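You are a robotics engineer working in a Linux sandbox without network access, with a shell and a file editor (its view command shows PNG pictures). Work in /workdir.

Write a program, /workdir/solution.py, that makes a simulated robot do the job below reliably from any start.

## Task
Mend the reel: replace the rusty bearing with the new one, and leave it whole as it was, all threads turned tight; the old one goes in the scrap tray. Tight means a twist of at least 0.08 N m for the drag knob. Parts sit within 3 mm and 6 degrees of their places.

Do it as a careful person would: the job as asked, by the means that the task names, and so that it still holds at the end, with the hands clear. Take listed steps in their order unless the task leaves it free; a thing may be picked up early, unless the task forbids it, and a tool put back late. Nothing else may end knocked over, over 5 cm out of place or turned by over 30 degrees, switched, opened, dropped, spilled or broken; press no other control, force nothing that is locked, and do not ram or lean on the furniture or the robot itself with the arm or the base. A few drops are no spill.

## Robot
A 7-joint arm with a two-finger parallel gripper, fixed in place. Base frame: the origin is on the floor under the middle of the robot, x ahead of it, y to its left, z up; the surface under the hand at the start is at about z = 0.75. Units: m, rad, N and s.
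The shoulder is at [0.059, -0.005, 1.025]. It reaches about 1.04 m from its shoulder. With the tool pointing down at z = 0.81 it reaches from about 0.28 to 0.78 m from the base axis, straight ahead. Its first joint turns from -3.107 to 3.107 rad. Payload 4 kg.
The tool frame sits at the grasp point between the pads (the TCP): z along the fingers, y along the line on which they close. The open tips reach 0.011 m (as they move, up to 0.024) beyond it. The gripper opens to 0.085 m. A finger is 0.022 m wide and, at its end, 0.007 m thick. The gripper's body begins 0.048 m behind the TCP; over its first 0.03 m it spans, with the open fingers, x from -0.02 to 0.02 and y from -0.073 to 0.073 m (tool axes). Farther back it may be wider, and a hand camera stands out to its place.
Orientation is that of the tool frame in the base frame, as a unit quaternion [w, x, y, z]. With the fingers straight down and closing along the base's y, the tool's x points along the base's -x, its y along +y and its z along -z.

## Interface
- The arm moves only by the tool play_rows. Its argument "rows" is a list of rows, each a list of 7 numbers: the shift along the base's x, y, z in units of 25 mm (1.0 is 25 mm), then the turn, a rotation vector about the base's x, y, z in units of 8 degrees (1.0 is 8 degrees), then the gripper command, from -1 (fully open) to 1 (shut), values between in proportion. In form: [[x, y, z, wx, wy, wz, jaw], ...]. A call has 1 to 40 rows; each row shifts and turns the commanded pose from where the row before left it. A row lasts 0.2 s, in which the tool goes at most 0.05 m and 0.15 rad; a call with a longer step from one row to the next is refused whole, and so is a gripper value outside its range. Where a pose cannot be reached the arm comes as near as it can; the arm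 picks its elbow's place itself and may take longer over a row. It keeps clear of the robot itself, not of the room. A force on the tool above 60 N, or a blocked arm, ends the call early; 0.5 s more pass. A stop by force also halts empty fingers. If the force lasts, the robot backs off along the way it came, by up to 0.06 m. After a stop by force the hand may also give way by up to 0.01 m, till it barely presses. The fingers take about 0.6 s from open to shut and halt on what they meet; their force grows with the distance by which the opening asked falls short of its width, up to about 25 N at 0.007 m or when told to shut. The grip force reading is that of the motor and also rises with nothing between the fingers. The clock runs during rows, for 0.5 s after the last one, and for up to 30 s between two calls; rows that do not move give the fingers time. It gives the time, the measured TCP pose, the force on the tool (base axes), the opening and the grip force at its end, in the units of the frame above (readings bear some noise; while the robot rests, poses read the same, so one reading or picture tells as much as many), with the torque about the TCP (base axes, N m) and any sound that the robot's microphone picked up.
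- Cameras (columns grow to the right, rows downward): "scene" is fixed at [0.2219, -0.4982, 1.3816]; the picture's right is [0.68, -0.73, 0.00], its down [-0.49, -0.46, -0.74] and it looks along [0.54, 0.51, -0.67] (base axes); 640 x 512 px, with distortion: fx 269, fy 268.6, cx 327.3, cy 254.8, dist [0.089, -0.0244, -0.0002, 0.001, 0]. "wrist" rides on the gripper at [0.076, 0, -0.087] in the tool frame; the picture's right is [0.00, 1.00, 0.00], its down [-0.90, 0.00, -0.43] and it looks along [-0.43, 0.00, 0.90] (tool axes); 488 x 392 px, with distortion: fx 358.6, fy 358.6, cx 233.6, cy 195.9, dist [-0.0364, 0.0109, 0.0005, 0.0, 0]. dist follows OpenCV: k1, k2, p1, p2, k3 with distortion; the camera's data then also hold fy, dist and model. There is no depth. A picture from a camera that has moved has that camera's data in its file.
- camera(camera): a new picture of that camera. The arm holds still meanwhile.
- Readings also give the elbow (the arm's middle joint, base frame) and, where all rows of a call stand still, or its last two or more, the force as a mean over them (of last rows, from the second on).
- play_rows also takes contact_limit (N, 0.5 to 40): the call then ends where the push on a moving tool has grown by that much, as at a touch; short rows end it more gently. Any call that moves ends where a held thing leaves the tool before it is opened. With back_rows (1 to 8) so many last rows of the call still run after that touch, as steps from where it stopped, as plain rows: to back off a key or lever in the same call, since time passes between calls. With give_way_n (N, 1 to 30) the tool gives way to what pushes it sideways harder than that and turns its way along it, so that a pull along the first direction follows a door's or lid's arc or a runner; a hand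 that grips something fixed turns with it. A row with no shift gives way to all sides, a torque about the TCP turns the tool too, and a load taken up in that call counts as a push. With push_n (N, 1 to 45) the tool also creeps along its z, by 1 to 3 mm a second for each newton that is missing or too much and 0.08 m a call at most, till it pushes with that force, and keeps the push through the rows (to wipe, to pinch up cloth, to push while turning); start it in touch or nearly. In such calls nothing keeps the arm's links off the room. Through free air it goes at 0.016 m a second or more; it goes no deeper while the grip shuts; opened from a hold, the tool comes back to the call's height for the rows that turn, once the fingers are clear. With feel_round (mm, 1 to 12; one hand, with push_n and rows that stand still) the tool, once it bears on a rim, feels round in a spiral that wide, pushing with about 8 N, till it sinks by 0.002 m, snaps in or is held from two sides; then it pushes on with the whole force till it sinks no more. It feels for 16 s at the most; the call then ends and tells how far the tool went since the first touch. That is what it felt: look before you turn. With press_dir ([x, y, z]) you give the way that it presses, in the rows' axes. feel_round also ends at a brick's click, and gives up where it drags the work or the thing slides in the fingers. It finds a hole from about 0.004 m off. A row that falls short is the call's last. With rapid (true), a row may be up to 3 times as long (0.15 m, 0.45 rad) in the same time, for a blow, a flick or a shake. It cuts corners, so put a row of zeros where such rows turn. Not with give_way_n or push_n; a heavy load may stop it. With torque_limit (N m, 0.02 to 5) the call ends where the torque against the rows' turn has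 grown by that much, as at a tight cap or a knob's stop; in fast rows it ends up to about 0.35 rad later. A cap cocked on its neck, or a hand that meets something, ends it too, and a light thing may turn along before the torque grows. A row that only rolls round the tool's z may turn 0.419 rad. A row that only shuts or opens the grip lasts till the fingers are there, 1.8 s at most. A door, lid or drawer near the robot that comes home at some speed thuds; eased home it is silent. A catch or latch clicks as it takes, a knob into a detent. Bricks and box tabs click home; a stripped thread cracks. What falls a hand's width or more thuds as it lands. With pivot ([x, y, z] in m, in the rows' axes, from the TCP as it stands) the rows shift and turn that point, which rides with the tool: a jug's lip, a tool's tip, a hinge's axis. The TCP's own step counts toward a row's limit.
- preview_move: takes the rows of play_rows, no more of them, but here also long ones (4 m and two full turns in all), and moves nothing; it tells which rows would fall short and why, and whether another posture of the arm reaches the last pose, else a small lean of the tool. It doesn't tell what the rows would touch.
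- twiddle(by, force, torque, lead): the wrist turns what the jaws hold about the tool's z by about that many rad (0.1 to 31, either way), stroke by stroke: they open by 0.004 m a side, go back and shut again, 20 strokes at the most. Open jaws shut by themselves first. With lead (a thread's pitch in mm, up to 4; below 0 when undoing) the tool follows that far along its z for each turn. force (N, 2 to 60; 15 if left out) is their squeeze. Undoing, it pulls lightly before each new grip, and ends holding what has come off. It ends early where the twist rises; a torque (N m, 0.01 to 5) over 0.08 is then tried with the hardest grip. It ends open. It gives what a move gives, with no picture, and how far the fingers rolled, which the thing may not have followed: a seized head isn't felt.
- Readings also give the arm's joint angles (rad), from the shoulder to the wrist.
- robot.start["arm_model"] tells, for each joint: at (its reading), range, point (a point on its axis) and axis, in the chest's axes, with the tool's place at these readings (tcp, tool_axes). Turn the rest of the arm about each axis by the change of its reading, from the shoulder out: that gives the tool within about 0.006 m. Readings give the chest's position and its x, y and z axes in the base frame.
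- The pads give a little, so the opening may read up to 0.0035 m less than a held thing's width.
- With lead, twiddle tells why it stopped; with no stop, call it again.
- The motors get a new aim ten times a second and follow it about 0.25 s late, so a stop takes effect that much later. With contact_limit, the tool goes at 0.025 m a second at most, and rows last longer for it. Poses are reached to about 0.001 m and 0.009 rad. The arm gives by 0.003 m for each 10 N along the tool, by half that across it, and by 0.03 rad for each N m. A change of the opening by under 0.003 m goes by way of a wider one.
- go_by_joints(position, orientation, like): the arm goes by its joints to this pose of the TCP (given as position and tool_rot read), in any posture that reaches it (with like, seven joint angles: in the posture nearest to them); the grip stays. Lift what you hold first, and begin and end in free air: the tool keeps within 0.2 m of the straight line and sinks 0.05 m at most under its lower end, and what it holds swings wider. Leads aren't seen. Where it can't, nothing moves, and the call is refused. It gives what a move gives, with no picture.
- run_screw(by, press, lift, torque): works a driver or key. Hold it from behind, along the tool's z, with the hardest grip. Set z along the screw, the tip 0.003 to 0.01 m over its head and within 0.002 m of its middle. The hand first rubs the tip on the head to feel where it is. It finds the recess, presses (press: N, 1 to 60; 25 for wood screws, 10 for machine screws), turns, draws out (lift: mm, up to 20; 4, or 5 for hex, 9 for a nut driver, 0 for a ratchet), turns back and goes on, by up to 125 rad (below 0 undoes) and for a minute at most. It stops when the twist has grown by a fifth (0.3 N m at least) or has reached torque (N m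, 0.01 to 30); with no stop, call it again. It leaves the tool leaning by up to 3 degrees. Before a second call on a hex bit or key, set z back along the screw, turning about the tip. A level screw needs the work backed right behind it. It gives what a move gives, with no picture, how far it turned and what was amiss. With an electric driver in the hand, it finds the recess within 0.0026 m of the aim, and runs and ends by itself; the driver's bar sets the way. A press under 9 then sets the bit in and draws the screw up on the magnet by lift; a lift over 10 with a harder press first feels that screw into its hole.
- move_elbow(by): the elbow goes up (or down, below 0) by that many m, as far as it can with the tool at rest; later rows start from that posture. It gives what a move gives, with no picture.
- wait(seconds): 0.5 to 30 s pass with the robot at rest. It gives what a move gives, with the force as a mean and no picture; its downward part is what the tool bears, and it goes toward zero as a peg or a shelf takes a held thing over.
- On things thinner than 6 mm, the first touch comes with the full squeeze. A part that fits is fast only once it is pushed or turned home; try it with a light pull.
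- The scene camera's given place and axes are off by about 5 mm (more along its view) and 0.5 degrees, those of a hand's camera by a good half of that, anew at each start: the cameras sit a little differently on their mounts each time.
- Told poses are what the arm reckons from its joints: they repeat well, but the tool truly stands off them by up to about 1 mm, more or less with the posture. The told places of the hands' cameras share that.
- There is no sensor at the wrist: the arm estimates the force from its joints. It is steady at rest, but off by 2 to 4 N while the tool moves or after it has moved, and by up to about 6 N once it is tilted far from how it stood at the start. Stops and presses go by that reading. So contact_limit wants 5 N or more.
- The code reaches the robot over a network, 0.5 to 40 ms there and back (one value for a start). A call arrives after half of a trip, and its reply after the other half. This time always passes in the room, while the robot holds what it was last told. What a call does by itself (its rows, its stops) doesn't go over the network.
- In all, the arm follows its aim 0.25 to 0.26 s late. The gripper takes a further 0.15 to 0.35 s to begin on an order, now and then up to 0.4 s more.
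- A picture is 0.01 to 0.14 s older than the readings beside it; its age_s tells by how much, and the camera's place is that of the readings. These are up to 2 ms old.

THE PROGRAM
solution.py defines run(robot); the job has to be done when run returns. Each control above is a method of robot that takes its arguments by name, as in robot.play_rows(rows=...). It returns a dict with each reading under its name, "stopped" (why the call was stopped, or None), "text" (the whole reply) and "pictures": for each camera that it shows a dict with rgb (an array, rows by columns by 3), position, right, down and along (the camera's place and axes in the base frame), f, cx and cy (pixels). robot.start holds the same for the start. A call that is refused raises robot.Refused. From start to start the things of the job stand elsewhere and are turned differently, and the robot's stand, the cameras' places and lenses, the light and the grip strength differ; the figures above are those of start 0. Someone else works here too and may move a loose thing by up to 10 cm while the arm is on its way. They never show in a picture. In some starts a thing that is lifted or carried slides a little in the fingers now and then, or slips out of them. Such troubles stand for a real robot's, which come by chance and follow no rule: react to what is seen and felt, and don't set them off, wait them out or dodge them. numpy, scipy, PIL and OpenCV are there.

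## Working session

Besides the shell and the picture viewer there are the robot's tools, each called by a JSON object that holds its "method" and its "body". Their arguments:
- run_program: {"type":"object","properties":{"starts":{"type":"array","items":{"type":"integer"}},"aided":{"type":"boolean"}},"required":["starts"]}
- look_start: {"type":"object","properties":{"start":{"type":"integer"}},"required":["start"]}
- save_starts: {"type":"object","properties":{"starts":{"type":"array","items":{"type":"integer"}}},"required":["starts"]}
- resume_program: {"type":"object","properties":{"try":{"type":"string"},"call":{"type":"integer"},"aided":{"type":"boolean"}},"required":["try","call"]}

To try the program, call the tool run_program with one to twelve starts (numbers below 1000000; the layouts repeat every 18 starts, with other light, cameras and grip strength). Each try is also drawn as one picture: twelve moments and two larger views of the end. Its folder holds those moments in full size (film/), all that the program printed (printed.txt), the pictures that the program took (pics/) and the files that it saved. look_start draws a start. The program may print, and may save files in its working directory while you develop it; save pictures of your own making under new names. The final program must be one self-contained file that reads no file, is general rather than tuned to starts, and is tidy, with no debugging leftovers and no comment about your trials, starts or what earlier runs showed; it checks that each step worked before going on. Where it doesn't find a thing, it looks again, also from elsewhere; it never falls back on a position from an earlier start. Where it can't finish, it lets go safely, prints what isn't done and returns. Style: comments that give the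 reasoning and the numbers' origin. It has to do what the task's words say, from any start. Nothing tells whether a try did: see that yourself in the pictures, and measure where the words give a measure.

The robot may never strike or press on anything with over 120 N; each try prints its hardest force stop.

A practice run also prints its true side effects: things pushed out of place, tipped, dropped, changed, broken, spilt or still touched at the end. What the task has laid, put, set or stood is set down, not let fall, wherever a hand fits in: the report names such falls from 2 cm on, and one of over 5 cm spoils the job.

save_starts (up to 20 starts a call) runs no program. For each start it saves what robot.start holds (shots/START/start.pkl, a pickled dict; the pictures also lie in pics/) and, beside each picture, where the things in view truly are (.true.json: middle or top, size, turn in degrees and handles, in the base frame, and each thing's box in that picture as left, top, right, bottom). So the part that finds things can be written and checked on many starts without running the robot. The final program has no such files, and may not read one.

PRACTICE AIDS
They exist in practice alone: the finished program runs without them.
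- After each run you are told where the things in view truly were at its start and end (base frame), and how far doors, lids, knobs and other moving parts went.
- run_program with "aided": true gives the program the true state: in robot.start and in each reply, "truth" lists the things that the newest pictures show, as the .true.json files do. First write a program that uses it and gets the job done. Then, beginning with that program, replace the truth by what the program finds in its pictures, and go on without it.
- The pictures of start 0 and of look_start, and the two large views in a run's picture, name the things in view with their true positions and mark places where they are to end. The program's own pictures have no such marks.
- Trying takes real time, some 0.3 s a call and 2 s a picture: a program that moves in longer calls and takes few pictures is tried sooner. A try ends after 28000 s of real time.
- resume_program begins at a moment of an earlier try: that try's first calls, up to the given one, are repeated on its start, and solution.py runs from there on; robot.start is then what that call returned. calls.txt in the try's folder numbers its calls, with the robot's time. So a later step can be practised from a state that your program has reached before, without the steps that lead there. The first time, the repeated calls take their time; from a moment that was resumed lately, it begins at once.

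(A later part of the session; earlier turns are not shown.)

{"method": "run_program", "body": {"starts": [130,131,132,133,134,136,137,138], "aided": true}}

```text
start 130: the program ran to its end; ended at 302 s after 139 calls; force stops 0; side effects: none; picture: runs/031_start130/film.png
truly, at the start (base frame, m): new bearing middle [0.56, -0.235, 0.771], turned -90.0 degrees; reel spool middle [0.525, -0.37, 0.89], turned -90.0 degrees; drag knob middle [0.525, -0.37, 0.927], turned -90.0 degrees; scrap tray top [0.46, -0.505, 0.764], turned -90.0 degrees
truly, at the end (base frame, m): new bearing middle [0.56, -0.235, 0.771], turned -90.0 degrees; reel spool middle [0.423, -0.294, 0.784], turned -161.0 degrees; drag knob middle [0.433, -0.431, 0.773], turned 90.0 degrees; rusty bearing middle [0.524, -0.371, 0.879], turned -90.0 degrees; scrap tray top [0.46, -0.505, 0.764], turned -90.0 degrees; fishing reel middle [0.538, -0.367, 0.842], turned -90.0 degrees; reel work board middle [0.515, -0.37, 0.761], turned -90.0 degrees; scrap tray middle [0.46, -0.505, 0.768], turned -90.0 degrees; scale hook middle [0.681, -0.383, 0.757], turned to -0.1 degrees (shut -100.0, open 100.0); battery lid middle [0.75, -0.384, 0.778], turned to -0.0 degrees (shut 0.0, open 120.0)
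truly, parts that move: battery lid turns from 0 (shut) to 120 (open) degrees: -0 at the start, -0 to -0 on the way, -0 at the end; scale hook turns from -100 (shut) to 100 (open) degrees: -0.1 at the start, -0.1 to -0.1 on the way, -0.1 at the end; scale power button slides from 0 (shut) to 2 (open) mm: -0 at the start, -0 to -0 on the way, -0 at the end; scale zero button slides from 0 (shut) to 2 (open) mm: -0 at the start, -0 to -0 on the way, -0 at the end; scale unit button slides from 0 (shut) to 2 (open) mm: -0 at the start, -0 to -0 on the way, -0 at the end; scale ring turns from -100 (shut) to 100 (open) degrees: 15.1 at the start, 15.1 to 15.1 on the way, 15.1 at the end; load stem slides from -1 (shut) to 6 (open) mm: -0 at the start, -0 to -0 on the way, -0 at the end; battery lid catch turns from 0 (shut) to 30 (open) degrees: -0 at the start, -0 to -0 on the way, -0 at the end
 70 148.9 DROP drag knob move:drag/park row 6 of 8
 75 157.9 LANDED drag knob -101.5 -68.6 13.0 tilt 0
 75 157.9 TRUE MOVE drag knob [0.525, -0.37, 0.927] [0.423, -0.439, 0.773] 90.0 0
 96 205.4 DROP spool move:spool/park row 3 of 10
101 212.0 LANDED reel spool -101.5 76.4 24.0 tilt 180
101 212.0 TRUE MOVE reel spool [0.524, -0.371, 0.89] [0.423, -0.294, 0.784] -161.0 180
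136 290.2 RAISED Failed the spool cannot be located well enough move:spool/fetch:spool/reach_for:spool/approach:spool
Stopped, because the spool cannot be located well enough. Not done: take the spool off; put the rusty bearing in the tray; fit the new bearing; put the spool back; screw the drag knob tight.
139 301.5 end, cpu 27

start 131: the program ran to its end; ended at 364 s after 129 calls; force stops 0; side effects: reel knob on the floor; picture: runs/031_start131/film.png
truly, at the start (base frame, m): new bearing middle [0.66, -0.235, 0.771], turned -90.0 degrees; reel spool middle [0.625, -0.37, 0.89], turned -90.0 degrees; drag knob middle [0.625, -0.37, 0.927], turned -90.0 degrees; scrap tray top [0.56, -0.505, 0.764], turned -90.0 degrees
truly, at the end (base frame, m): new bearing middle [0.66, -0.235, 0.771], turned -90.0 degrees; reel spool middle [0.624, -0.37, 0.89], turned -90.0 degrees; scrap tray top [0.56, -0.505, 0.764], turned -90.0 degrees; fishing reel middle [0.639, -0.366, 0.842], turned -90.0 degrees; reel work board middle [0.615, -0.37, 0.761], turned -90.0 degrees; scrap tray middle [0.56, -0.505, 0.768], turned -90.0 degrees; scale hook middle [0.781, -0.383, 0.757], turned to -0.1 degrees (shut -100.0, open 100.0)
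truly, parts that move: scale hook turns from -100 (shut) to 100 (open) degrees: -0.1 at the start, -0.1 to -0.1 on the way, -0.1 at the end; battery lid turns from 0 (shut) to 120 (open) degrees: -0 at the start, -0 to -0 on the way, -0 at the end; scale power button slides from 0 (shut) to 2 (open) mm: -0 at the start, -0 to -0 on the way, -0 at the end; scale zero button slides from 0 (shut) to 2 (open) mm: -0 at the start, -0 to -0 on the way, -0 at the end; scale unit button slides from 0 (shut) to 2 (open) mm: -0 at the start, -0 to -0 on the way, -0 at the end; scale ring turns from -100 (shut) to 100 (open) degrees: 15.1 at the start, 15.1 to 15.1 on the way, 15.1 at the end; load stem slides from -1 (shut) to 6 (open) mm: -0 at the start, -0 to -0 on the way, -0 at the end; battery lid catch turns from 0 (shut) to 30 (open) degrees: -0 at the start, -0 to -0 on the way, -0 at the end
 66 163.9 DROP drag knob move:drag/park row 11 of 17
 71 174.1 LANDED drag knob -62.8 95.0 11.0 tilt 122
 71 174.1 TRUE MOVE drag knob [0.625, -0.37, 0.927] [0.562, -0.275, 0.771] 63.0 122
 86 216.1 TRUE MOVE drag knob [0.562, -0.275, 0.771] [0.523, -0.413, 0.771] 175.0 122
 88 219.3 STOOD drag knob seen tilt 122 true 122
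101 266.5 TRUE MOVE drag knob [0.523, -0.413, 0.771] [0.523, -0.335, 0.771] 0.0 122
101 266.5 STOOD drag knob seen tilt 122 true 122
119 329.0 EVENT move:drag/fetch:drag/reach_for:drag/stand_up:drag/travel 521.8 -358.7 895.2 ['heard: thud', 'stopped in row 24: the held thing left the tool; the commanded pose is now the measured one
119 329.0 RAISED Slipped  move:drag/fetch:drag/reach_for:drag/stand_up:drag/travel
123 334.1 TRUE MOVE drag knob [0.523, -0.335, 0.771] [-0.517, -0.54, 0.011] 52.0 122
127 351.8 RAISED Failed there is no free way to the next place move:drag/fetch:drag/reach_for:drag/approach:drag/travel
Stopped, because there is no free way to the next place. Not done: take the drag knob off; take the spool off; put the rusty bearing in the tray; fit the new bearing; put the spool back; screw the drag knob tight.
129 364.3 end, cpu 46

start 132: the program ran to its end; ended at 258 s after 114 calls; force stops 0; side effects: reel spool on the floor; picture: runs/031_start132/film.png
truly, at the start (base frame, m): new bearing middle [0.61, -0.285, 0.771], turned -90.0 degrees; reel spool middle [0.575, -0.42, 0.89], turned -90.0 degrees; drag knob middle [0.575, -0.42, 0.927], turned -90.0 degrees; scrap tray top [0.51, -0.555, 0.764], turned -90.0 degrees; fishing reel middle [0.589, -0.417, 0.842], turned -90.0 degrees; reel work board middle [0.565, -0.42, 0.761], turned -90.0 degrees; scrap tray middle [0.51, -0.555, 0.768], turned -90.0 degrees
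truly, at the end (base frame, m): new bearing middle [0.61, -0.286, 0.771], turned -90.0 degrees; drag knob middle [0.484, -0.481, 0.773], turned -90.0 degrees; rusty bearing middle [0.575, -0.421, 0.879], turned -90.0 degrees; scrap tray top [0.51, -0.556, 0.764], turned -90.0 degrees; fishing reel middle [0.589, -0.417, 0.842], turned -90.0 degrees; reel work board middle [0.565, -0.421, 0.761], turned -90.0 degrees; scrap tray middle [0.51, -0.556, 0.768], turned -90.0 degrees; scale hook middle [0.731, -0.433, 0.757], turned to -0.1 degrees (shut -100.0, open 100.0); battery lid middle [0.8, -0.435, 0.778], turned to -0.0 degrees (shut 0.0, open 120.0)
truly, parts that move: scale hook turns from -100 (shut) to 100 (open) degrees: -0.1 at the start, -0.1 to -0.1 on the way, -0.1 at the end; battery lid turns from 0 (shut) to 120 (open) degrees: -0 at the start, -0 to -0 on the way, -0 at the end; scale power button slides from 0 (shut) to 2 (open) mm: -0 at the start, -0 to -0 on the way, -0 at the end; scale zero button slides from 0 (shut) to 2 (open) mm: -0 at the start, -0 to -0 on the way, -0 at the end; scale unit button slides from 0 (shut) to 2 (open) mm: -0 at the start, -0 to -0 on the way, -0 at the end; scale ring turns from -100 (shut) to 100 (open) degrees: 15.1 at the start, 15.1 to 15.1 on the way, 15.1 at the end; load stem slides from -1 (shut) to 6 (open) mm: -0 at the start, -0 to -0 on the way, -0 at the end; battery lid catch turns from 0 (shut) to 30 (open) degrees: -0 at the start, -0 to -0 on the way, -0 at the end
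 66 150.4 DROP drag knob move:drag/park row 3 of 8
 71 159.7 LANDED drag knob -66.4 -43.3 13.0 tilt 0
 71 159.7 TRUE MOVE drag knob [0.575, -0.42, 0.927] [0.509, -0.464, 0.773] -90.0 0
 90 205.8 DROP spool move:spool/park row 4 of 10
 95 212.4 LANDED reel spool -1210.4 -461.3 -736.0 tilt 180
 95 212.4 TRUE MOVE reel spool [0.576, -0.421, 0.89] [-0.635, -0.882, 0.024] -165.0 180
111 247.7 RAISED Failed the spool is nowhere to be seen move:spool/search:spool
Stopped, because the spool is nowhere to be seen. Not done: take the spool off; put the rusty bearing in the tray; fit the new bearing; put the spool back; screw the drag knob tight.
114 258.3 end, cpu 21

start 133: the program ran to its end; ended at 497 s after 239 calls; force stops 0; side effects: none; picture: runs/031_start133/film.png
truly, at the start (base frame, m): new bearing middle [0.56, -0.135, 0.771], turned -90.0 degrees; reel spool middle [0.525, -0.27, 0.89], turned -90.0 degrees; drag knob middle [0.525, -0.27, 0.927], turned -90.0 degrees; scrap tray top [0.46, -0.405, 0.764], turned -90.0 degrees
truly, at the end (base frame, m): reel spool middle [0.526, -0.27, 0.89], turned -90.0 degrees; drag knob middle [0.525, -0.27, 0.927], turned 89.0 degrees; rusty bearing middle [0.46, -0.404, 0.767], turned -90.0 degrees; scrap tray top [0.46, -0.405, 0.764], turned -90.0 degrees; fishing reel middle [0.539, -0.267, 0.842], turned -90.0 degrees; reel work board middle [0.515, -0.27, 0.761], turned -90.0 degrees; scrap tray middle [0.46, -0.405, 0.768], turned -90.0 degrees; scale hook middle [0.681, -0.283, 0.757], turned to -0.1 degrees (shut -100.0, open 100.0)
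truly, parts that move: scale hook turns from -100 (shut) to 100 (open) degrees: -0.1 at the start, -0.1 to -0.1 on the way, -0.1 at the end; battery lid turns from 0 (shut) to 120 (open) degrees: -0 at the start, -0 to -0 on the way, -0 at the end; scale power button slides from 0 (shut) to 2 (open) mm: -0 at the start, -0 to -0 on the way, -0 at the end; scale zero button slides from 0 (shut) to 2 (open) mm: -0 at the start, -0 to -0 on the way, -0 at the end; scale unit button slides from 0 (shut) to 2 (open) mm: -0 at the start, -0 to -0 on the way, -0 at the end; scale ring turns from -100 (shut) to 100 (open) degrees: 15.1 at the start, 15.1 to 15.1 on the way, 15.1 at the end; load stem slides from -1 (shut) to 6 (open) mm: -0 at the start, -0 to -0 on the way, -0 at the end; battery lid catch turns from 0 (shut) to 30 (open) degrees: -0 at the start, -0 to -0 on the way, -0 at the end
 70 161.6 DROP drag knob move:drag/park row 7 of 8
 75 172.0 LANDED drag knob -89.2 -57.2 13.0 tilt 0
 75 172.0 TRUE MOVE drag knob [0.525, -0.27, 0.927] [0.435, -0.328, 0.773] 90.0 0
 94 215.5 DROP spool move:spool/park row 7 of 10
 99 223.0 LANDED reel spool -78.2 126.8 24.0 tilt 0
 99 223.0 TRUE MOVE reel spool [0.524, -0.271, 0.89] [0.446, -0.144, 0.784] -88.0 0
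146 304.6 DROP spool move:spool/refit row 2 of 11
151 310.9 LANDED reel spool -75.2 116.8 24.0 tilt 0
159 324.8 EVENT move:spool/refit/approach:reel/travel 453.3 -163.3 991.7 ['stopped in row 7: the held thing left the tool; the commanded pose is now the measured one']
159 324.8 RAISED Slipped  move:spool/refit/approach:reel/travel
163 329.6 TRUE MOVE reel spool [0.449, -0.154, 0.784] [0.473, -0.155, 0.784] -92.0 0
The reel is mended, and the rusty bearing lies in the tray.
239 496.6 end, cpu 29

start 134: the program ran to its end; ended at 473 s after 223 calls; force stops 0; side effects: none; picture: runs/031_start134/film.png
truly, at the start (base frame, m): new bearing middle [0.61, -0.235, 0.771], turned -90.0 degrees; reel spool middle [0.575, -0.37, 0.89], turned -90.0 degrees; drag knob middle [0.575, -0.37, 0.927], turned -90.0 degrees; scrap tray top [0.51, -0.505, 0.764], turned -90.0 degrees; fishing reel middle [0.589, -0.367, 0.842], turned -90.0 degrees
truly, at the end (base frame, m): reel spool middle [0.576, -0.37, 0.89], turned -90.0 degrees; drag knob middle [0.576, -0.37, 0.927], turned -90.0 degrees; rusty bearing middle [0.512, -0.506, 0.767], turned -90.0 degrees; scrap tray top [0.511, -0.505, 0.764], turned -90.0 degrees; fishing reel middle [0.59, -0.367, 0.842], turned -90.0 degrees; reel work board middle [0.565, -0.37, 0.761], turned -90.0 degrees; scrap tray middle [0.511, -0.505, 0.768], turned -90.0 degrees; scale hook middle [0.731, -0.383, 0.757], turned to -0.1 degrees (shut -100.0, open 100.0)
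truly, parts that move: scale hook turns from -100 (shut) to 100 (open) degrees: -0.1 at the start, -0.1 to -0.1 on the way, -0.1 at the end; battery lid turns from 0 (shut) to 120 (open) degrees: -0 at the start, -0 to -0 on the way, -0 at the end; scale power button slides from 0 (shut) to 2 (open) mm: -0 at the start, -0 to -0 on the way, -0 at the end; scale zero button slides from 0 (shut) to 2 (open) mm: -0 at the start, -0 to -0 on the way, -0 at the end; scale unit button slides from 0 (shut) to 2 (open) mm: -0 at the start, -0 to -0 on the way, -0 at the end; scale ring turns from -100 (shut) to 100 (open) degrees: 15.1 at the start, 15.1 to 15.1 on the way, 15.1 at the end; load stem slides from -1 (shut) to 6 (open) mm: -0 at the start, -0 to -0 on the way, -0 at the end; battery lid catch turns from 0 (shut) to 30 (open) degrees: -0 at the start, -0 to -0 on the way, -0 at the end
 66 145.3 DROP drag knob move:drag/park row 5 of 8
 71 154.7 LANDED drag knob -87.8 -57.5 13.0 tilt 0
 71 154.7 TRUE MOVE drag knob [0.575, -0.37, 0.927] [0.488, -0.428, 0.773] -88.0 0
 90 201.0 DROP spool move:spool/park row 9 of 10
 95 209.4 LANDED reel spool -71.8 115.5 24.0 tilt 0
 95 209.4 TRUE MOVE reel spool [0.576, -0.371, 0.89] [0.504, -0.255, 0.784] -89.0 0
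142 292.1 DROP spool move:spool/refit row 10 of 11
143 293.9 EVENT move:spool/refit/approach:reel/travel 500.6 -259.7 985.0 ['stopped in row 7: the held thing left the tool; the commanded pose is now the measured one', 'stopped: (forced) left the tool
147 298.8 LANDED reel spool -69.8 110.5 24.0 tilt 0
The reel is mended, and the rusty bearing lies in the tray.
223 473.2 end, cpu 30

start 136: the program ran to its end; ended at 586 s after 263 calls; force stops 0; side effects: none; picture: runs/031_start136/film.png
truly, at the start (base frame, m): new bearing middle [0.66, -0.185, 0.771], turned -90.0 degrees; reel spool middle [0.625, -0.32, 0.89], turned -90.0 degrees; drag knob middle [0.625, -0.32, 0.927], turned -90.0 degrees; scrap tray top [0.56, -0.455, 0.764], turned -90.0 degrees; fishing reel middle [0.639, -0.317, 0.842], turned -90.0 degrees
truly, at the end (base frame, m): reel spool middle [0.626, -0.319, 0.89], turned -90.0 degrees; drag knob middle [0.625, -0.32, 0.927], turned 90.0 degrees; rusty bearing middle [0.56, -0.453, 0.767], turned -90.0 degrees; scrap tray top [0.56, -0.455, 0.764], turned -90.0 degrees; fishing reel middle [0.639, -0.316, 0.842], turned -90.0 degrees; reel work board middle [0.615, -0.32, 0.761], turned -90.0 degrees; scrap tray middle [0.56, -0.455, 0.768], turned -90.0 degrees; scale hook middle [0.781, -0.333, 0.757], turned to -0.1 degrees (shut -100.0, open 100.0)
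truly, parts that move: scale hook turns from -100 (shut) to 100 (open) degrees: -0.1 at the start, -0.1 to -0.1 on the way, -0.1 at the end; battery lid turns from 0 (shut) to 120 (open) degrees: -0 at the start, -0 to -0 on the way, -0 at the end; scale zero button slides from 0 (shut) to 2 (open) mm: -0 at the start, -0 to -0 on the way, -0 at the end; scale power button slides from 0 (shut) to 2 (open) mm: -0 at the start, -0 to -0 on the way, -0 at the end; scale unit button slides from 0 (shut) to 2 (open) mm: -0 at the start, -0 to -0 on the way, -0 at the end; scale ring turns from -100 (shut) to 100 (open) degrees: 15.1 at the start, 15.1 to 15.1 on the way, 15.1 at the end; load stem slides from -1 (shut) to 6 (open) mm: -0 at the start, -0 to -0 on the way, -0 at the end; battery lid catch turns from 0 (shut) to 30 (open) degrees: -0 at the start, -0 to -0 on the way, -0 at the end
 70 154.2 DROP drag knob move:drag/park row 4 of 8
 75 163.1 LANDED drag knob -83.5 -35.0 11.0 tilt 122
 75 163.1 TRUE MOVE drag knob [0.625, -0.32, 0.927] [0.541, -0.355, 0.771] 89.0 122
 88 210.4 TRUE MOVE drag knob [0.541, -0.355, 0.771] [0.522, -0.32, 0.773] 0.0 0
 88 210.4 STOOD drag knob seen tilt 0 true 0
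 95 231.8 DROP drag knob move:drag/park row 2 of 39
100 240.3 LANDED drag knob -99.5 1.0 13.0 tilt 0
107 256.1 DROP drag knob move:drag/park row 10 of 40
112 266.2 LANDED drag knob -98.5 -11.0 13.0 tilt 0
112 266.2 TRUE MOVE drag knob [0.525, -0.319, 0.773] [0.526, -0.331, 0.773] 52.0 0
122 291.6 EVENT move:drag/park/touch_down 531.3 -380.4 838.1 ['stopped in row 12: the held thing left the tool; the commanded pose is now the measured one']
122 291.6 RAISED Slipped  move:drag/park/touch_down
147 345.1 feel spool -0.6 0.0 -44.8 true ('-0.5 0.6 -45.3', 0)
The reel is mended, and the rusty bearing lies in the tray.
263 586.2 end, cpu 54

start 137: the program ran to its end; ended at 397 s after 136 calls; force stops 0; side effects: none; picture: runs/031_start137/film.png
truly, at the start (base frame, m): new bearing middle [0.71, -0.135, 0.771], turned -90.0 degrees; reel spool middle [0.675, -0.27, 0.89], turned -90.0 degrees; drag knob middle [0.675, -0.27, 0.927], turned -90.0 degrees; scrap tray top [0.635, -0.099, 0.764], turned -166.0 degrees
truly, at the end (base frame, m): new bearing middle [0.71, -0.135, 0.771], turned -90.0 degrees; reel spool middle [0.675, -0.27, 0.89], turned -90.0 degrees; drag knob middle [0.572, -0.236, 0.771], turned 1.0 degrees; scrap tray top [0.635, -0.099, 0.764], turned -166.0 degrees; fishing reel middle [0.689, -0.266, 0.842], turned -90.0 degrees; reel work board middle [0.665, -0.27, 0.761], turned -90.0 degrees; scrap tray middle [0.635, -0.099, 0.768], turned -166.0 degrees; scale hook middle [0.831, -0.283, 0.757], turned to -0.1 degrees (shut -100.0, open 100.0)
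truly, parts that move: scale hook turns from -100 (shut) to 100 (open) degrees: -0.1 at the start, -0.1 to -0.1 on the way, -0.1 at the end; battery lid turns from 0 (shut) to 120 (open) degrees: -0 at the start, -0 to -0 on the way, -0 at the end; scale power button slides from 0 (shut) to 2 (open) mm: -0 at the start, -0 to -0 on the way, -0 at the end; scale zero button slides from 0 (shut) to 2 (open) mm: -0 at the start, -0 to -0 on the way, -0 at the end; scale unit button slides from 0 (shut) to 2 (open) mm: -0 at the start, -0 to -0 on the way, -0 at the end; scale ring turns from -100 (shut) to 100 (open) degrees: 15.1 at the start, 15.1 to 15.1 on the way, 15.1 at the end; load stem slides from -1 (shut) to 6 (open) mm: -0 at the start, -0 to -0 on the way, -0 at the end; battery lid catch turns from 0 (shut) to 30 (open) degrees: -0 at the start, -0 to -0 on the way, -0 at the end
 70 162.9 DROP drag knob move:drag/park row 4 of 17
 75 171.7 LANDED drag knob -15.0 15.5 167.0 tilt 0
 75 171.7 TRUE MOVE drag knob [0.675, -0.27, 0.927] [0.66, -0.254, 0.927] 74.0 0
 79 185.3 TRUE MOVE drag knob [0.66, -0.254, 0.927] [0.527, -0.338, 0.761] -102.0 122
 96 239.8 TRUE MOVE drag knob [0.527, -0.338, 0.761] [0.572, -0.236, 0.771] 1.0 122
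103 263.6 STOOD drag knob seen tilt 122 true 122
133 384.7 RAISED Failed the drag knob cannot be located well enough move:drag/fetch:drag/reach_for:drag/approach:drag
Stopped, because the drag knob cannot be located well enough. Not done: take the drag knob off; take the spool off; put the rusty bearing in the tray; fit the new bearing; put the spool back; screw the drag knob tight.
136 397.4 end, cpu 54

start 138: the program ran to its end; ended at 253 s after 112 calls; force stops 0; side effects: reel spool on the floor; picture: runs/031_start138/film.png
truly, at the start (base frame, m): new bearing middle [0.66, -0.235, 0.771], turned -90.0 degrees; reel spool middle [0.625, -0.37, 0.89], turned -90.0 degrees; drag knob middle [0.625, -0.37, 0.927], turned -90.0 degrees; scrap tray top [0.56, -0.505, 0.764], turned -90.0 degrees
truly, at the end (base frame, m): new bearing middle [0.66, -0.235, 0.771], turned -90.0 degrees; drag knob middle [0.534, -0.431, 0.773], turned -90.0 degrees; rusty bearing middle [0.625, -0.37, 0.879], turned -29.0 degrees; scrap tray top [0.56, -0.505, 0.764], turned -90.0 degrees; fishing reel middle [0.639, -0.367, 0.842], turned -90.0 degrees; reel work board middle [0.615, -0.37, 0.761], turned -90.0 degrees; scrap tray middle [0.56, -0.505, 0.768], turned -90.0 degrees; scale hook middle [0.781, -0.383, 0.757], turned to -0.1 degrees (shut -100.0, open 100.0)
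truly, parts that move: battery lid turns from 0 (shut) to 120 (open) degrees: -0 at the start, -0 to -0 on the way, -0 at the end; scale hook turns from -100 (shut) to 100 (open) degrees: -0.1 at the start, -0.1 to -0.1 on the way, -0.1 at the end; scale power button slides from 0 (shut) to 2 (open) mm: -0 at the start, -0 to -0 on the way, -0 at the end; scale zero button slides from 0 (shut) to 2 (open) mm: -0 at the start, -0 to -0 on the way, -0 at the end; scale unit button slides from 0 (shut) to 2 (open) mm: -0 at the start, -0 to -0 on the way, -0 at the end; scale ring turns from -100 (shut) to 100 (open) degrees: 15.1 at the start, 15.1 to 15.1 on the way, 15.1 at the end; load stem slides from -1 (shut) to 6 (open) mm: -0 at the start, -0 to -0 on the way, -0 at the end; battery lid catch turns from 0 (shut) to 30 (open) degrees: -0 at the start, -0 to -0 on the way, -0 at the end
 66 149.8 DROP drag knob move:drag/park row 5 of 8
 71 159.3 LANDED drag knob -112.8 -61.2 13.0 tilt 0
 71 159.3 TRUE MOVE drag knob [0.625, -0.37, 0.927] [0.513, -0.431, 0.773] -89.0 0
 90 203.2 DROP spool move:spool/park row 3 of 10
 95 209.8 LANDED reel spool -1411.8 -200.2 -732.0 tilt 94
 95 209.8 TRUE MOVE reel spool [0.625, -0.37, 0.89] [-0.786, -0.57, 0.028] -133.0 94
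110 242.8 RAISED Failed the spool is nowhere to be seen move:spool/search:spool
Stopped, because the spool is nowhere to be seen. Not done: take the spool off; put the rusty bearing in the tray; fit the new bearing; put the spool back; screw the drag knob tight.
112 252.9 end, cpu 19
```

```bash
cd /workdir && wc -l src/*.py dev/hook.py && cat src/a_things.py src/b_vision.py
```

```text
  156 src/a_things.py
  234 src/b_vision.py
  147 src/c_hand.py
  341 src/d_bench.py
  373 src/e_job.py
  102 dev/hook.py
 1353 total
"""Mend the reel: swap its rusty bearing for the new one and put it together again.

The drag knob and the spool are taken off and stood on the mat, the old bearing is
set down in the tray, and the new bearing, the spool and the knob go on the shaft.
Things are found by fitting their outlines to colour edges in the hand camera's
pictures. Each is looked at afresh just before it is gripped and again in the hand,
because it may have been moved or may have slid.

Lengths are in m and angles in degrees unless a comment says otherwise.
"""
from collections import namedtuple
from contextlib import suppress
from dataclasses import dataclass
from itertools import product

import cv2
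import numpy as np
from scipy.ndimage import maximum_filter
from scipy.spatial.distance import cdist
from scipy.spatial.transform import Rotation


class Failed(Exception):
    """The job cannot go on."""


class Slipped(Exception):
    """The part is not, or no longer, properly in the hand."""


# ---------------------------------------------------------------- geometry

def turn(axis, degrees):
    return Rotation.from_euler(axis, degrees, degrees=True).as_matrix()


def nearest(angle, to, period):
    """The angle, give or take whole periods, that lies nearest to another."""
    return angle + period * round((to - angle) / period)


class Pose:
    """A frame: origin p and axes R. Calling it maps its points into the outer frame."""

    def __init__(self, p, R=np.eye(3)):
        self.p, self.R = np.array(p, float), R

    def __call__(self, points):
        return points @ self.R.T + self.p

    def __matmul__(self, inner):
        return Pose(self(inner.p), self.R @ inner.R)

    def inverse(self):
        return Pose(-self.p @ self.R, self.R.T)

    def nudged(self, by):
        """Shifted by by[:3] and turned by the rotation vector by[3:] (rad), in its own axes."""
        return self @ Pose(by[:3], Rotation.from_rotvec(by[3:]).as_matrix())

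    @property
    def yaw(self):
        return np.degrees(np.arctan2(self.R[1, 0], self.R[0, 0]))

    @property
    def tilt(self):
        return np.degrees(np.arccos(np.clip(self.R[2, 2], -1, 1)))


def lathe(*profile, sides=60):
    """Points on circles about z, one circle for each (radius, height) in mm."""
    t = np.arange(sides) * 2 * np.pi / sides
    return np.vstack([np.c_[r * np.cos(t), r * np.sin(t), np.full(sides, z)]
                      for r, z in profile]) / 1000


def block(xs, ys, *profile):
    """Points of a box whose corners, centred at xs and ys, are rounded by the profile (mm)."""
    return np.vstack([lathe(*profile, sides=16) + [x / 1000, y / 1000, 0] for x in xs for y in ys])


def posts(*rows):
    """Upright cylinders (x, y, radius, top), given in mm."""
    return np.array(rows) / 1000


# ---------------------------------------------------------------- the things

# The table's height is the task's; all other sizes are measured on the things themselves.
TABLE = 0.750
MAT = TABLE + 0.010
MAT_HALF = np.array([0.180, 0.110])
TRAY_INSIDE = np.array([0.034, 0.026])      # half sizes
TRAY_FLOOR = 0.004      # above the tray's foot
REEL_BASE = 0.012       # top of the reel's green base, above its foot
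PEG = 0.008             # how high the peg holds the new bearing over the mat
SHAFT_TIP = 0.164       # above the reel's foot
PITCH = 0.001           # of the knob's thread
THREAD = 0.006          # how far the knob travels on it

# A convex cloud of points, and the colour that lies just inside or just outside its silhouette.
Outline = namedtuple("Outline", "points colour inside")


@dataclass(frozen=True, eq=False)
class Thing:
    """Something to be found. Its frame stands on its underside, with z along its axis."""
    name: str
    outlines: tuple     # the first is the one it is searched by
    bulk: np.ndarray    # posts that enclose it, for keeping the hand clear
    period: int         # it looks the same again after this turn; 0 if it is round


@dataclass(frozen=True, eq=False)
class Part(Thing):
    """Something that goes on the shaft."""
    seat: float         # its underside above the reel's foot, when it is in place
    grip: float         # the TCP above its underside, when it is held
    width: float        # the opening that holds it
    clear: float        # the opening with which the fingers pass it
    pieces: tuple = ()  # if it can topple: its solid pieces, from the underside up
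    rests: tuple = ()   # and the tilts, about its x, at which it then comes to rest


# The reel's origin is under the shaft, and its x points to the stub of rod.
REEL = Thing(
    "reel", (Outline(block((-44, 75), (-70, 70), (0, 0), (0, 11.6)), "green", True),),
    posts((0, 0, 4, 164), (0, 0, 30, 109), (0, 36, 9, 140), (0, -36, 9, 140),   # shaft, rotor
          (55, 0, 14, 112), (-35, 63, 16, 65), (-12, 42, 14, 60),               # rod, crank
          *[(x, y, 23, 12) for x in (-26, 15, 57) for y in (-52, -17, 17, 52)]), 360)
TRAY = Thing(
    "tray", (Outline(block((-30.2, 30.2), (-23.1, 23.1), (8, 0), (8.7, 16)), "red", True),),
    posts(*[(x, y, 4, 16) for x in range(-36, 37, 8) for y in (-29, 29)],
          *[(x, y, 4, 16) for x in (-37, 37) for y in range(-24, 25, 8)]), 180)

CONE = Outline(lathe((18, 0), (15, 11)), "grey", True)
WING = Outline(block((-14.2, 14.2), (-2.3, 2.3), (2.8, 13), (2.8, 23.2), (2, 25.2), (0, 26)), "red", True)
# The knob's x runs along its wing. The finger tips reach 24.5 mm past the TCP, so they
# hold the upper 11 mm of the wing and stay 2 mm over the cone.
KNOB = Part("drag knob", (WING,), posts((0, 0, 18, 26)), 180,
            seat=0.154, grip=0.0395, width=0.010, clear=0.048, pieces=(CONE, WING), rests=(122, 180))

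SKIRT = Outline(lathe((29, 0), (29, 19)), "gold", True)
LINE = Outline(lathe((24.5, 19), (24.5, 43.8)), "lime", True)
FLANGE = Outline(lathe((28, 43.8), (28, 47.5)), "gold", True)
# The spool is held by its flange, so far up the pads that the tips end 3 mm over its skirt.
SPOOL = Part("spool", (FLANGE, Outline(lathe((4.15, 48)), "gold", False)), posts((0, 0, 29, 48)), 0,
             seat=0.106, grip=0.041, width=0.053, clear=0.075, pieces=(SKIRT, LINE, FLANGE), rests=(90, 180))

# A bearing is held as deep as the rotor under it allows: the tips end 4 mm below it.
BEARING = dict(bulk=posts((0, 0, 11, 7)), period=0, seat=0.116, grip=0.0205, width=0.021, clear=0.040)
NEW = Part("new bearing", (Outline(lathe((9.15, 7)), "seal", True),
                           Outline(lathe((6, 7)), "seal", False)), **BEARING)
OLD = Part("old bearing", (Outline(lathe((11, 0), (11, 7)), "rust", True),
                           Outline(lathe((3.9, 7)), "rust", False)), **BEARING)


# ---------------------------------------------------------------- seeing

# Hue, half the width of the hue window, and least saturation. Hue hardly changes with
# the light, while brightness does. The table's wood, at a hue of 24 to 27, is in none.
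COLOURS = {"red": (0, 9, 0.45), "rust": (13, 7, 0.45), "gold": (41, 11, 0.5),
           "lime": (78, 20, 0.4), "green": (148, 25, 0.25), "blue": (219, 18, 0.25)}
# Mat and wood in a balanced picture: the logs of red and of blue over green.
BACKDROP = np.array([(-0.36, 0.35), (0.49, -0.62)])
# How far the hand camera may sit off its told place (m, then rad, in its own axes).
MOUNT_DOUBT = np.array([0.002, 0.002, 0.004, 0.004, 0.004, 0.004])
# How far a fit may shift and turn a thing (m, then rad, in the thing's own axes).
LEVEL = np.array([0.01, 0.01, 0, 0, 0, 0.2])
ANY_HEIGHT = LEVEL + [0, 0, 0.01, 0, 0, 0]
HELD = np.array([0.0007, 0.0003, 0.0012, 0, 0, 0])
SLID = np.array([0, 0.0003, 0.005, 0, 0, 0])
SWELL = 0.6             # pixels

Fit = namedtuple("Fit", "pose support mount")


def ramp(value, low, high):
    return np.clip((value - low) / (high - low), 0, 1)


def sample(image, uv):
    uv = uv.astype(np.float32)
    return cv2.remap(image, uv[..., 0], uv[..., 1], cv2.INTER_LINEAR)


def white_balance(rgb):
    """The channel gains that give most pixels the colours of the mat and of the wood."""
    pixels = cv2.blur(rgb.astype(np.float32), (3, 3)).reshape(-1, 3)
    pixels = pixels[(pixels.min(1) > 8) & (pixels.max(1) < 240)]
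    chroma = np.log(pixels[:, [0, 2]] / pixels[:, [1]])
    bins = np.linspace(-0.61, 0.61, 62)
    votes = np.prod([cv2.GaussianBlur(np.histogram2d(*(chroma - known).T, bins)[0], (0, 0), 2.5)
                     for known in BACKDROP], axis=0)
    red, blue = bins[list(np.unravel_index(votes.argmax(), votes.shape))] + 0.01
    return np.exp([-red, 0, -blue], dtype=np.float32)


class View:
    """A picture with its camera; for the hand camera, also where the fingers were."""

    def __init__(self, picture, gains=None, mount=None, hand=None, opening=0.0):
        axes = np.array([picture["right"], picture["down"], picture["along"]]).T
        self.camera = Pose(picture["position"], axes).nudged(np.zeros(6) if mount is None else mount)
        self.doubt = MOUNT_DOUBT * (mount is None)
        self.focal = np.array([picture["f"], picture.get("fy", picture["f"])])
        self.middle = np.array([picture["cx"], picture["cy"]])
        self.dist = picture.get("dist", np.zeros(5))
        self.hand, self.opening = hand, opening
        self.gains = white_balance(picture["rgb"]) if gains is None else gains
        self.rgb = cv2.GaussianBlur(picture["rgb"] * self.gains / 255, (0, 0), 0.6)
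        self.size = np.array(self.rgb.shape[1::-1])
        hue, sat, val = cv2.split(cv2.cvtColor(self.rgb, cv2.COLOR_RGB2HSV))
        self.colour = {name: ramp(abs((hue - mid + 180) % 360 - 180), half + 2, half - 2)
                       * ramp(sat, least - 0.08, least + 0.08) * ramp(val, 0.03, 0.07)
                       for name, (mid, half, least) in COLOURS.items()}
        # The bearing's seal has the mat's hue, but is either purer or much stronger.
        blue = self.colour["blue"]
        mat = blue >= min(0.5, blue.max())
        stronger, brighter = (v / (float(np.median(v[mat])) + 1e-3) for v in (sat * val, val))
        self.colour["seal"] = blue * np.maximum(ramp(sat, 0.55, 0.7), ramp(stronger, 1.4, 1.9))
        # Paper is as grey as the floor, but brighter.
        self.colour["grey"] = ramp(sat, 0.35, 0.25)
        self.colour["pale"] = self.colour["grey"] * ramp(brighter, 1.1, 1.4)

    def project(self, points, camera=None):
        q = (camera or self.camera).inverse()(points)
        x, y = (q[:, :2] / np.maximum(q[:, 2:], 1e-3)).T
        k1, k2, p1, p2, k3 = self.dist
        r2 = np.minimum(x * x + y * y, 2.5)     # past the corners the polynomial would fold back
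        gain = 1 + r2 * (k1 + r2 * (k2 + r2 * k3))
        return np.c_[x * gain + 2 * p1 * x * y + p2 * (r2 + 2 * x * x),
                     y * gain + 2 * p2 * x * y + p1 * (r2 + 2 * y * y)] * self.focal + self.middle

    def shows(self, points):
        """Which points lie in the picture and not behind a finger."""
        uv = self.project(points)
        shown = (uv > 2).all(1) & (uv < self.size - 3).all(1)
        if self.hand:
            eye, q = self.hand.inverse()(self.camera.p), self.hand.inverse()(points)
            for x in (-0.012, 0, 0.012):    # where each ray crosses the fingers' 22 mm width
                share = np.clip((x - eye[0]) / np.maximum(q[:, 0] - eye[0], 1e-6), 0, 1)
                cross = eye + share[:, None] * (q - eye)
                shown &= ~((abs(cross[:, 0]) < 0.0125) & (cross[:, 2] > -finger_reach(self.opening))
                           & (abs(cross[:, 1]) > self.opening / 2 - 0.001))
        return shown

    def plan(self, colour, centre, span, cell, z):
        """A colour as seen from straight above in the plane at z, and the cells' places."""
        steps = np.arange(-span, span, cell)
        xy = np.stack(np.meshgrid(centre[0] + steps, centre[1] + steps), axis=-1)
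        points = np.c_[xy.reshape(-1, 2), np.full(len(steps) ** 2, z)]
        seen = sample(self.colour[colour], self.project(points).reshape(xy.shape))
        return seen * self.shows(points).reshape(seen.shape), xy


def edges(view, camera, outline, pose, reach):
    """Match an outline's silhouette to colour edges up to reach pixels across it.

    Gives the matched points (in the thing's frame), the silhouette's outward normals
    there, the edges' pixels, and how many of the points tried could have been seen.
    """
    uv = view.project(pose(outline.points), camera)
    a = cv2.convexHull(uv.astype(np.float32), returnPoints=False)[:, 0]
    b = np.roll(a, -1)
    length = np.linalg.norm(uv[b] - uv[a], axis=1) + 1e-9
    end = np.cumsum(length)
    count = int(np.clip(end[-1] / 3, 24, 120))
    along = (np.arange(count) + 0.5) * end[-1] / count
    k = np.searchsorted(end, along)
    share = ((end[k] - along) / length[k])[:, None]
    points = outline.points[a[k]] * share + outline.points[b[k]] * (1 - share)
    normal = (uv[b] - uv[a])[k, ::-1] * [1, -1] / length[k, None]
    uv = view.project(pose(points), camera)

    # The colour class tells which edge is meant; the plain gradient places it.
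    reach = min(reach, max(2, end[-1] // 18))       # stay off a small outline's far side
    across = np.arange(-reach - 3, reach + 3.1, 0.5)
    lines = uv[:, None] + normal[:, None] * across[:, None]
    rgb, member = sample(view.rgb, lines), sample(view.colour[outline.colour], lines)
    gradient = np.linalg.norm(rgb[:, 5:-3] - rgb[:, 3:-5], axis=2)
    drop = (member[:, :-8] - member[:, 8:]) * (1 if outline.inside else -1)
    across = across[4:-4]
    peak = np.argmax(gradient * np.maximum(drop, 0) * np.exp(-0.5 * (across / reach) ** 2), axis=1)
    weight = (abs(across - across[peak, None]) < 1.1) * gradient ** 2 + 1e-12
    target = uv + normal * (weight @ across / weight.sum(1))[:, None]
    shown = view.shows(pose(points))
    found = shown & (drop[np.arange(count), peak] > 0.5)
    return points[found], normal[found], target[found], max(shown.sum(), count / 2)


def fit(views, outlines, pose, spread):
    """Move a thing, and the camera if its mount is in doubt, till outlines and edges agree.

    The support is the share of each outline that ends within 1.5 pixels of an edge.
    """
    # Blur and glare push an edge in or out all round, so each outline may swell a little too.
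    scale = np.r_[spread, views[0].doubt, np.full(len(outlines), SWELL)]
    basis = np.diag(scale)[scale > 0]
    x = np.zeros(len(basis))        # the unknowns, in units of their spread

    def placed(x):
        change = x @ basis
        return pose.nudged(change[:6]), [view.camera.nudged(change[6:12]) for view in views]

    def misses(x):
        moved, cameras = placed(x)
        return [((view.project(moved(points), camera) - target) * normal).sum(1) + swell
                for view, camera, row in zip(views, cameras, matches)
                for (points, normal, target, _), swell in zip(row, (x @ basis)[12:])]

    for reach in (14, 8, 5, 3, 2):
        moved, cameras = placed(x)
        matches = [[edges(view, camera, outline, moved, reach) for outline in outlines]
                   for view, camera in zip(views, cameras)]
        miss = np.concatenate(misses(x))
        slope = np.array([np.concatenate(misses(x + step)) - miss
                          for step in 1e-3 * np.eye(len(x))]).T / 1e-3
        step = np.zeros(len(x))
        for _ in range(8):
            # Cauchy weights shed false edges; some six neighbours err alike and count as one.
            weighted = slope.T / ((reach / 4) ** 2 + (miss + slope @ step) ** 2) / 6
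            step = -np.linalg.solve(weighted @ slope + np.eye(len(x)), weighted @ miss + x)
        x = x + step
    tried = [match[3] for row in matches for match in row]
    support = [(abs(miss) < 1.5).sum() / count for miss, count in zip(misses(x), tried)]
    return Fit(placed(x)[0], np.reshape(support, (len(views), -1)).mean(0), (x @ basis)[6:12])


def candidates(view, thing, centre, span):
    """Upright poses, the likeliest first: where the thing's colour fills its top and stops at its edge."""
    outline = thing.outlines[0]
    cell = np.ptp(outline.points[:, :2], axis=0).max() / 22
    seen, xy = view.plan(outline.colour, centre, span, cell, MAT + outline.points[:, 2].max())
    yaws = np.arange(0, max(thing.period, 1), 10)
    scores = []
    for yaw in yaws:
        corners = (outline.points @ turn("z", yaw).T)[:, :2] / cell + 22
        top = np.zeros((45, 45), np.float32)
        cv2.fillConvexPoly(top, cv2.convexHull(np.round(corners * 16).astype(np.int32)), 1, shift=4)
        band = cv2.dilate(top, np.ones((7, 7))) - top
        scores.append(cv2.filter2D(seen, -1, top / top.sum() - band / band.sum()))
    scores = np.array(scores)
    peaks = np.argwhere((scores == maximum_filter(scores, (3, 9, 9), mode="wrap")) & (scores > 0.15))
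    peaks = sorted(peaks, key=lambda peak: -scores[tuple(peak)])
    return [Pose([*xy[row, column], MAT], turn("z", yaws[k])) for k, row, column in peaks]


def likeness(view, part, pose):
    """How well a part's pieces, painted from back to front, cover their colours in the picture.

    For each colour: what is both painted and seen, as a share of what is either, close by.
    """
    from_above = pose.inverse()(view.camera.p)[2] > part.bulk[0, 3] / 2
    pieces = part.pieces if from_above else part.pieces[::-1]
    shapes = [view.project(pose(piece.points)) for piece in pieces]
    uv = np.vstack(shapes)
    border = int(np.ptp(uv, axis=0).max() / 8) + 1
    (x0, y0), (x1, y1) = np.clip([uv.min(0) - border, uv.max(0) + border], 0, view.size).astype(int)
    if min(x1 - x0, y1 - y0) < 4 * border:      # it is all but out of the picture
        return 0
    colours = sorted({piece.colour for piece in pieces})
    paint = np.zeros((y1 - y0, x1 - x0), np.uint8)
    for piece, shape in zip(pieces, shapes):
        hull = cv2.convexHull(np.int32((shape - [x0, y0]) * 16))
        cv2.fillConvexPoly(paint, hull, 1 + colours.index(piece.colour), shift=4)
    near = cv2.dilate(paint, np.ones((2 * border + 1, 2 * border + 1))) > 0
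    painted = np.array([paint[near] == 1 + k for k in range(len(colours))])
    seen = np.array([view.colour[colour][y0:y1, x0:x1][near] for colour in colours])
    return np.mean((painted * seen).sum(1) / (np.maximum(painted, seen) + 0.01).sum(1).clip(min=1))


def settle(view, part, tilt, around):
    """The likeliest pose, after its likeness, of a part that rests at this tilt around a point."""
    points = np.vstack([piece.points for piece in part.pieces])

    def pose(x):
        R = turn("ZX", [x[2], tilt])
        return Pose(around + [*(x[:2] - R[:2] @ points.mean(0)), -(points @ R[2]).min()], R)

    def score(x):
        return likeness(view, part, pose(x))

    steps = np.diag([0.001, 0.001, 3])
    x = np.zeros(3)
    for size in (8, 8, 8, 4, 4, 4, 2, 2, 2, 1, 1, 1):
        if size == 8:
            x = max((np.r_[x[:2], yaw] for yaw in range(0, 360, 30)), key=score)
        x = max([x, *(x + size * steps), *(x - size * steps)], key=score)
    return score(x), pose(x)
```

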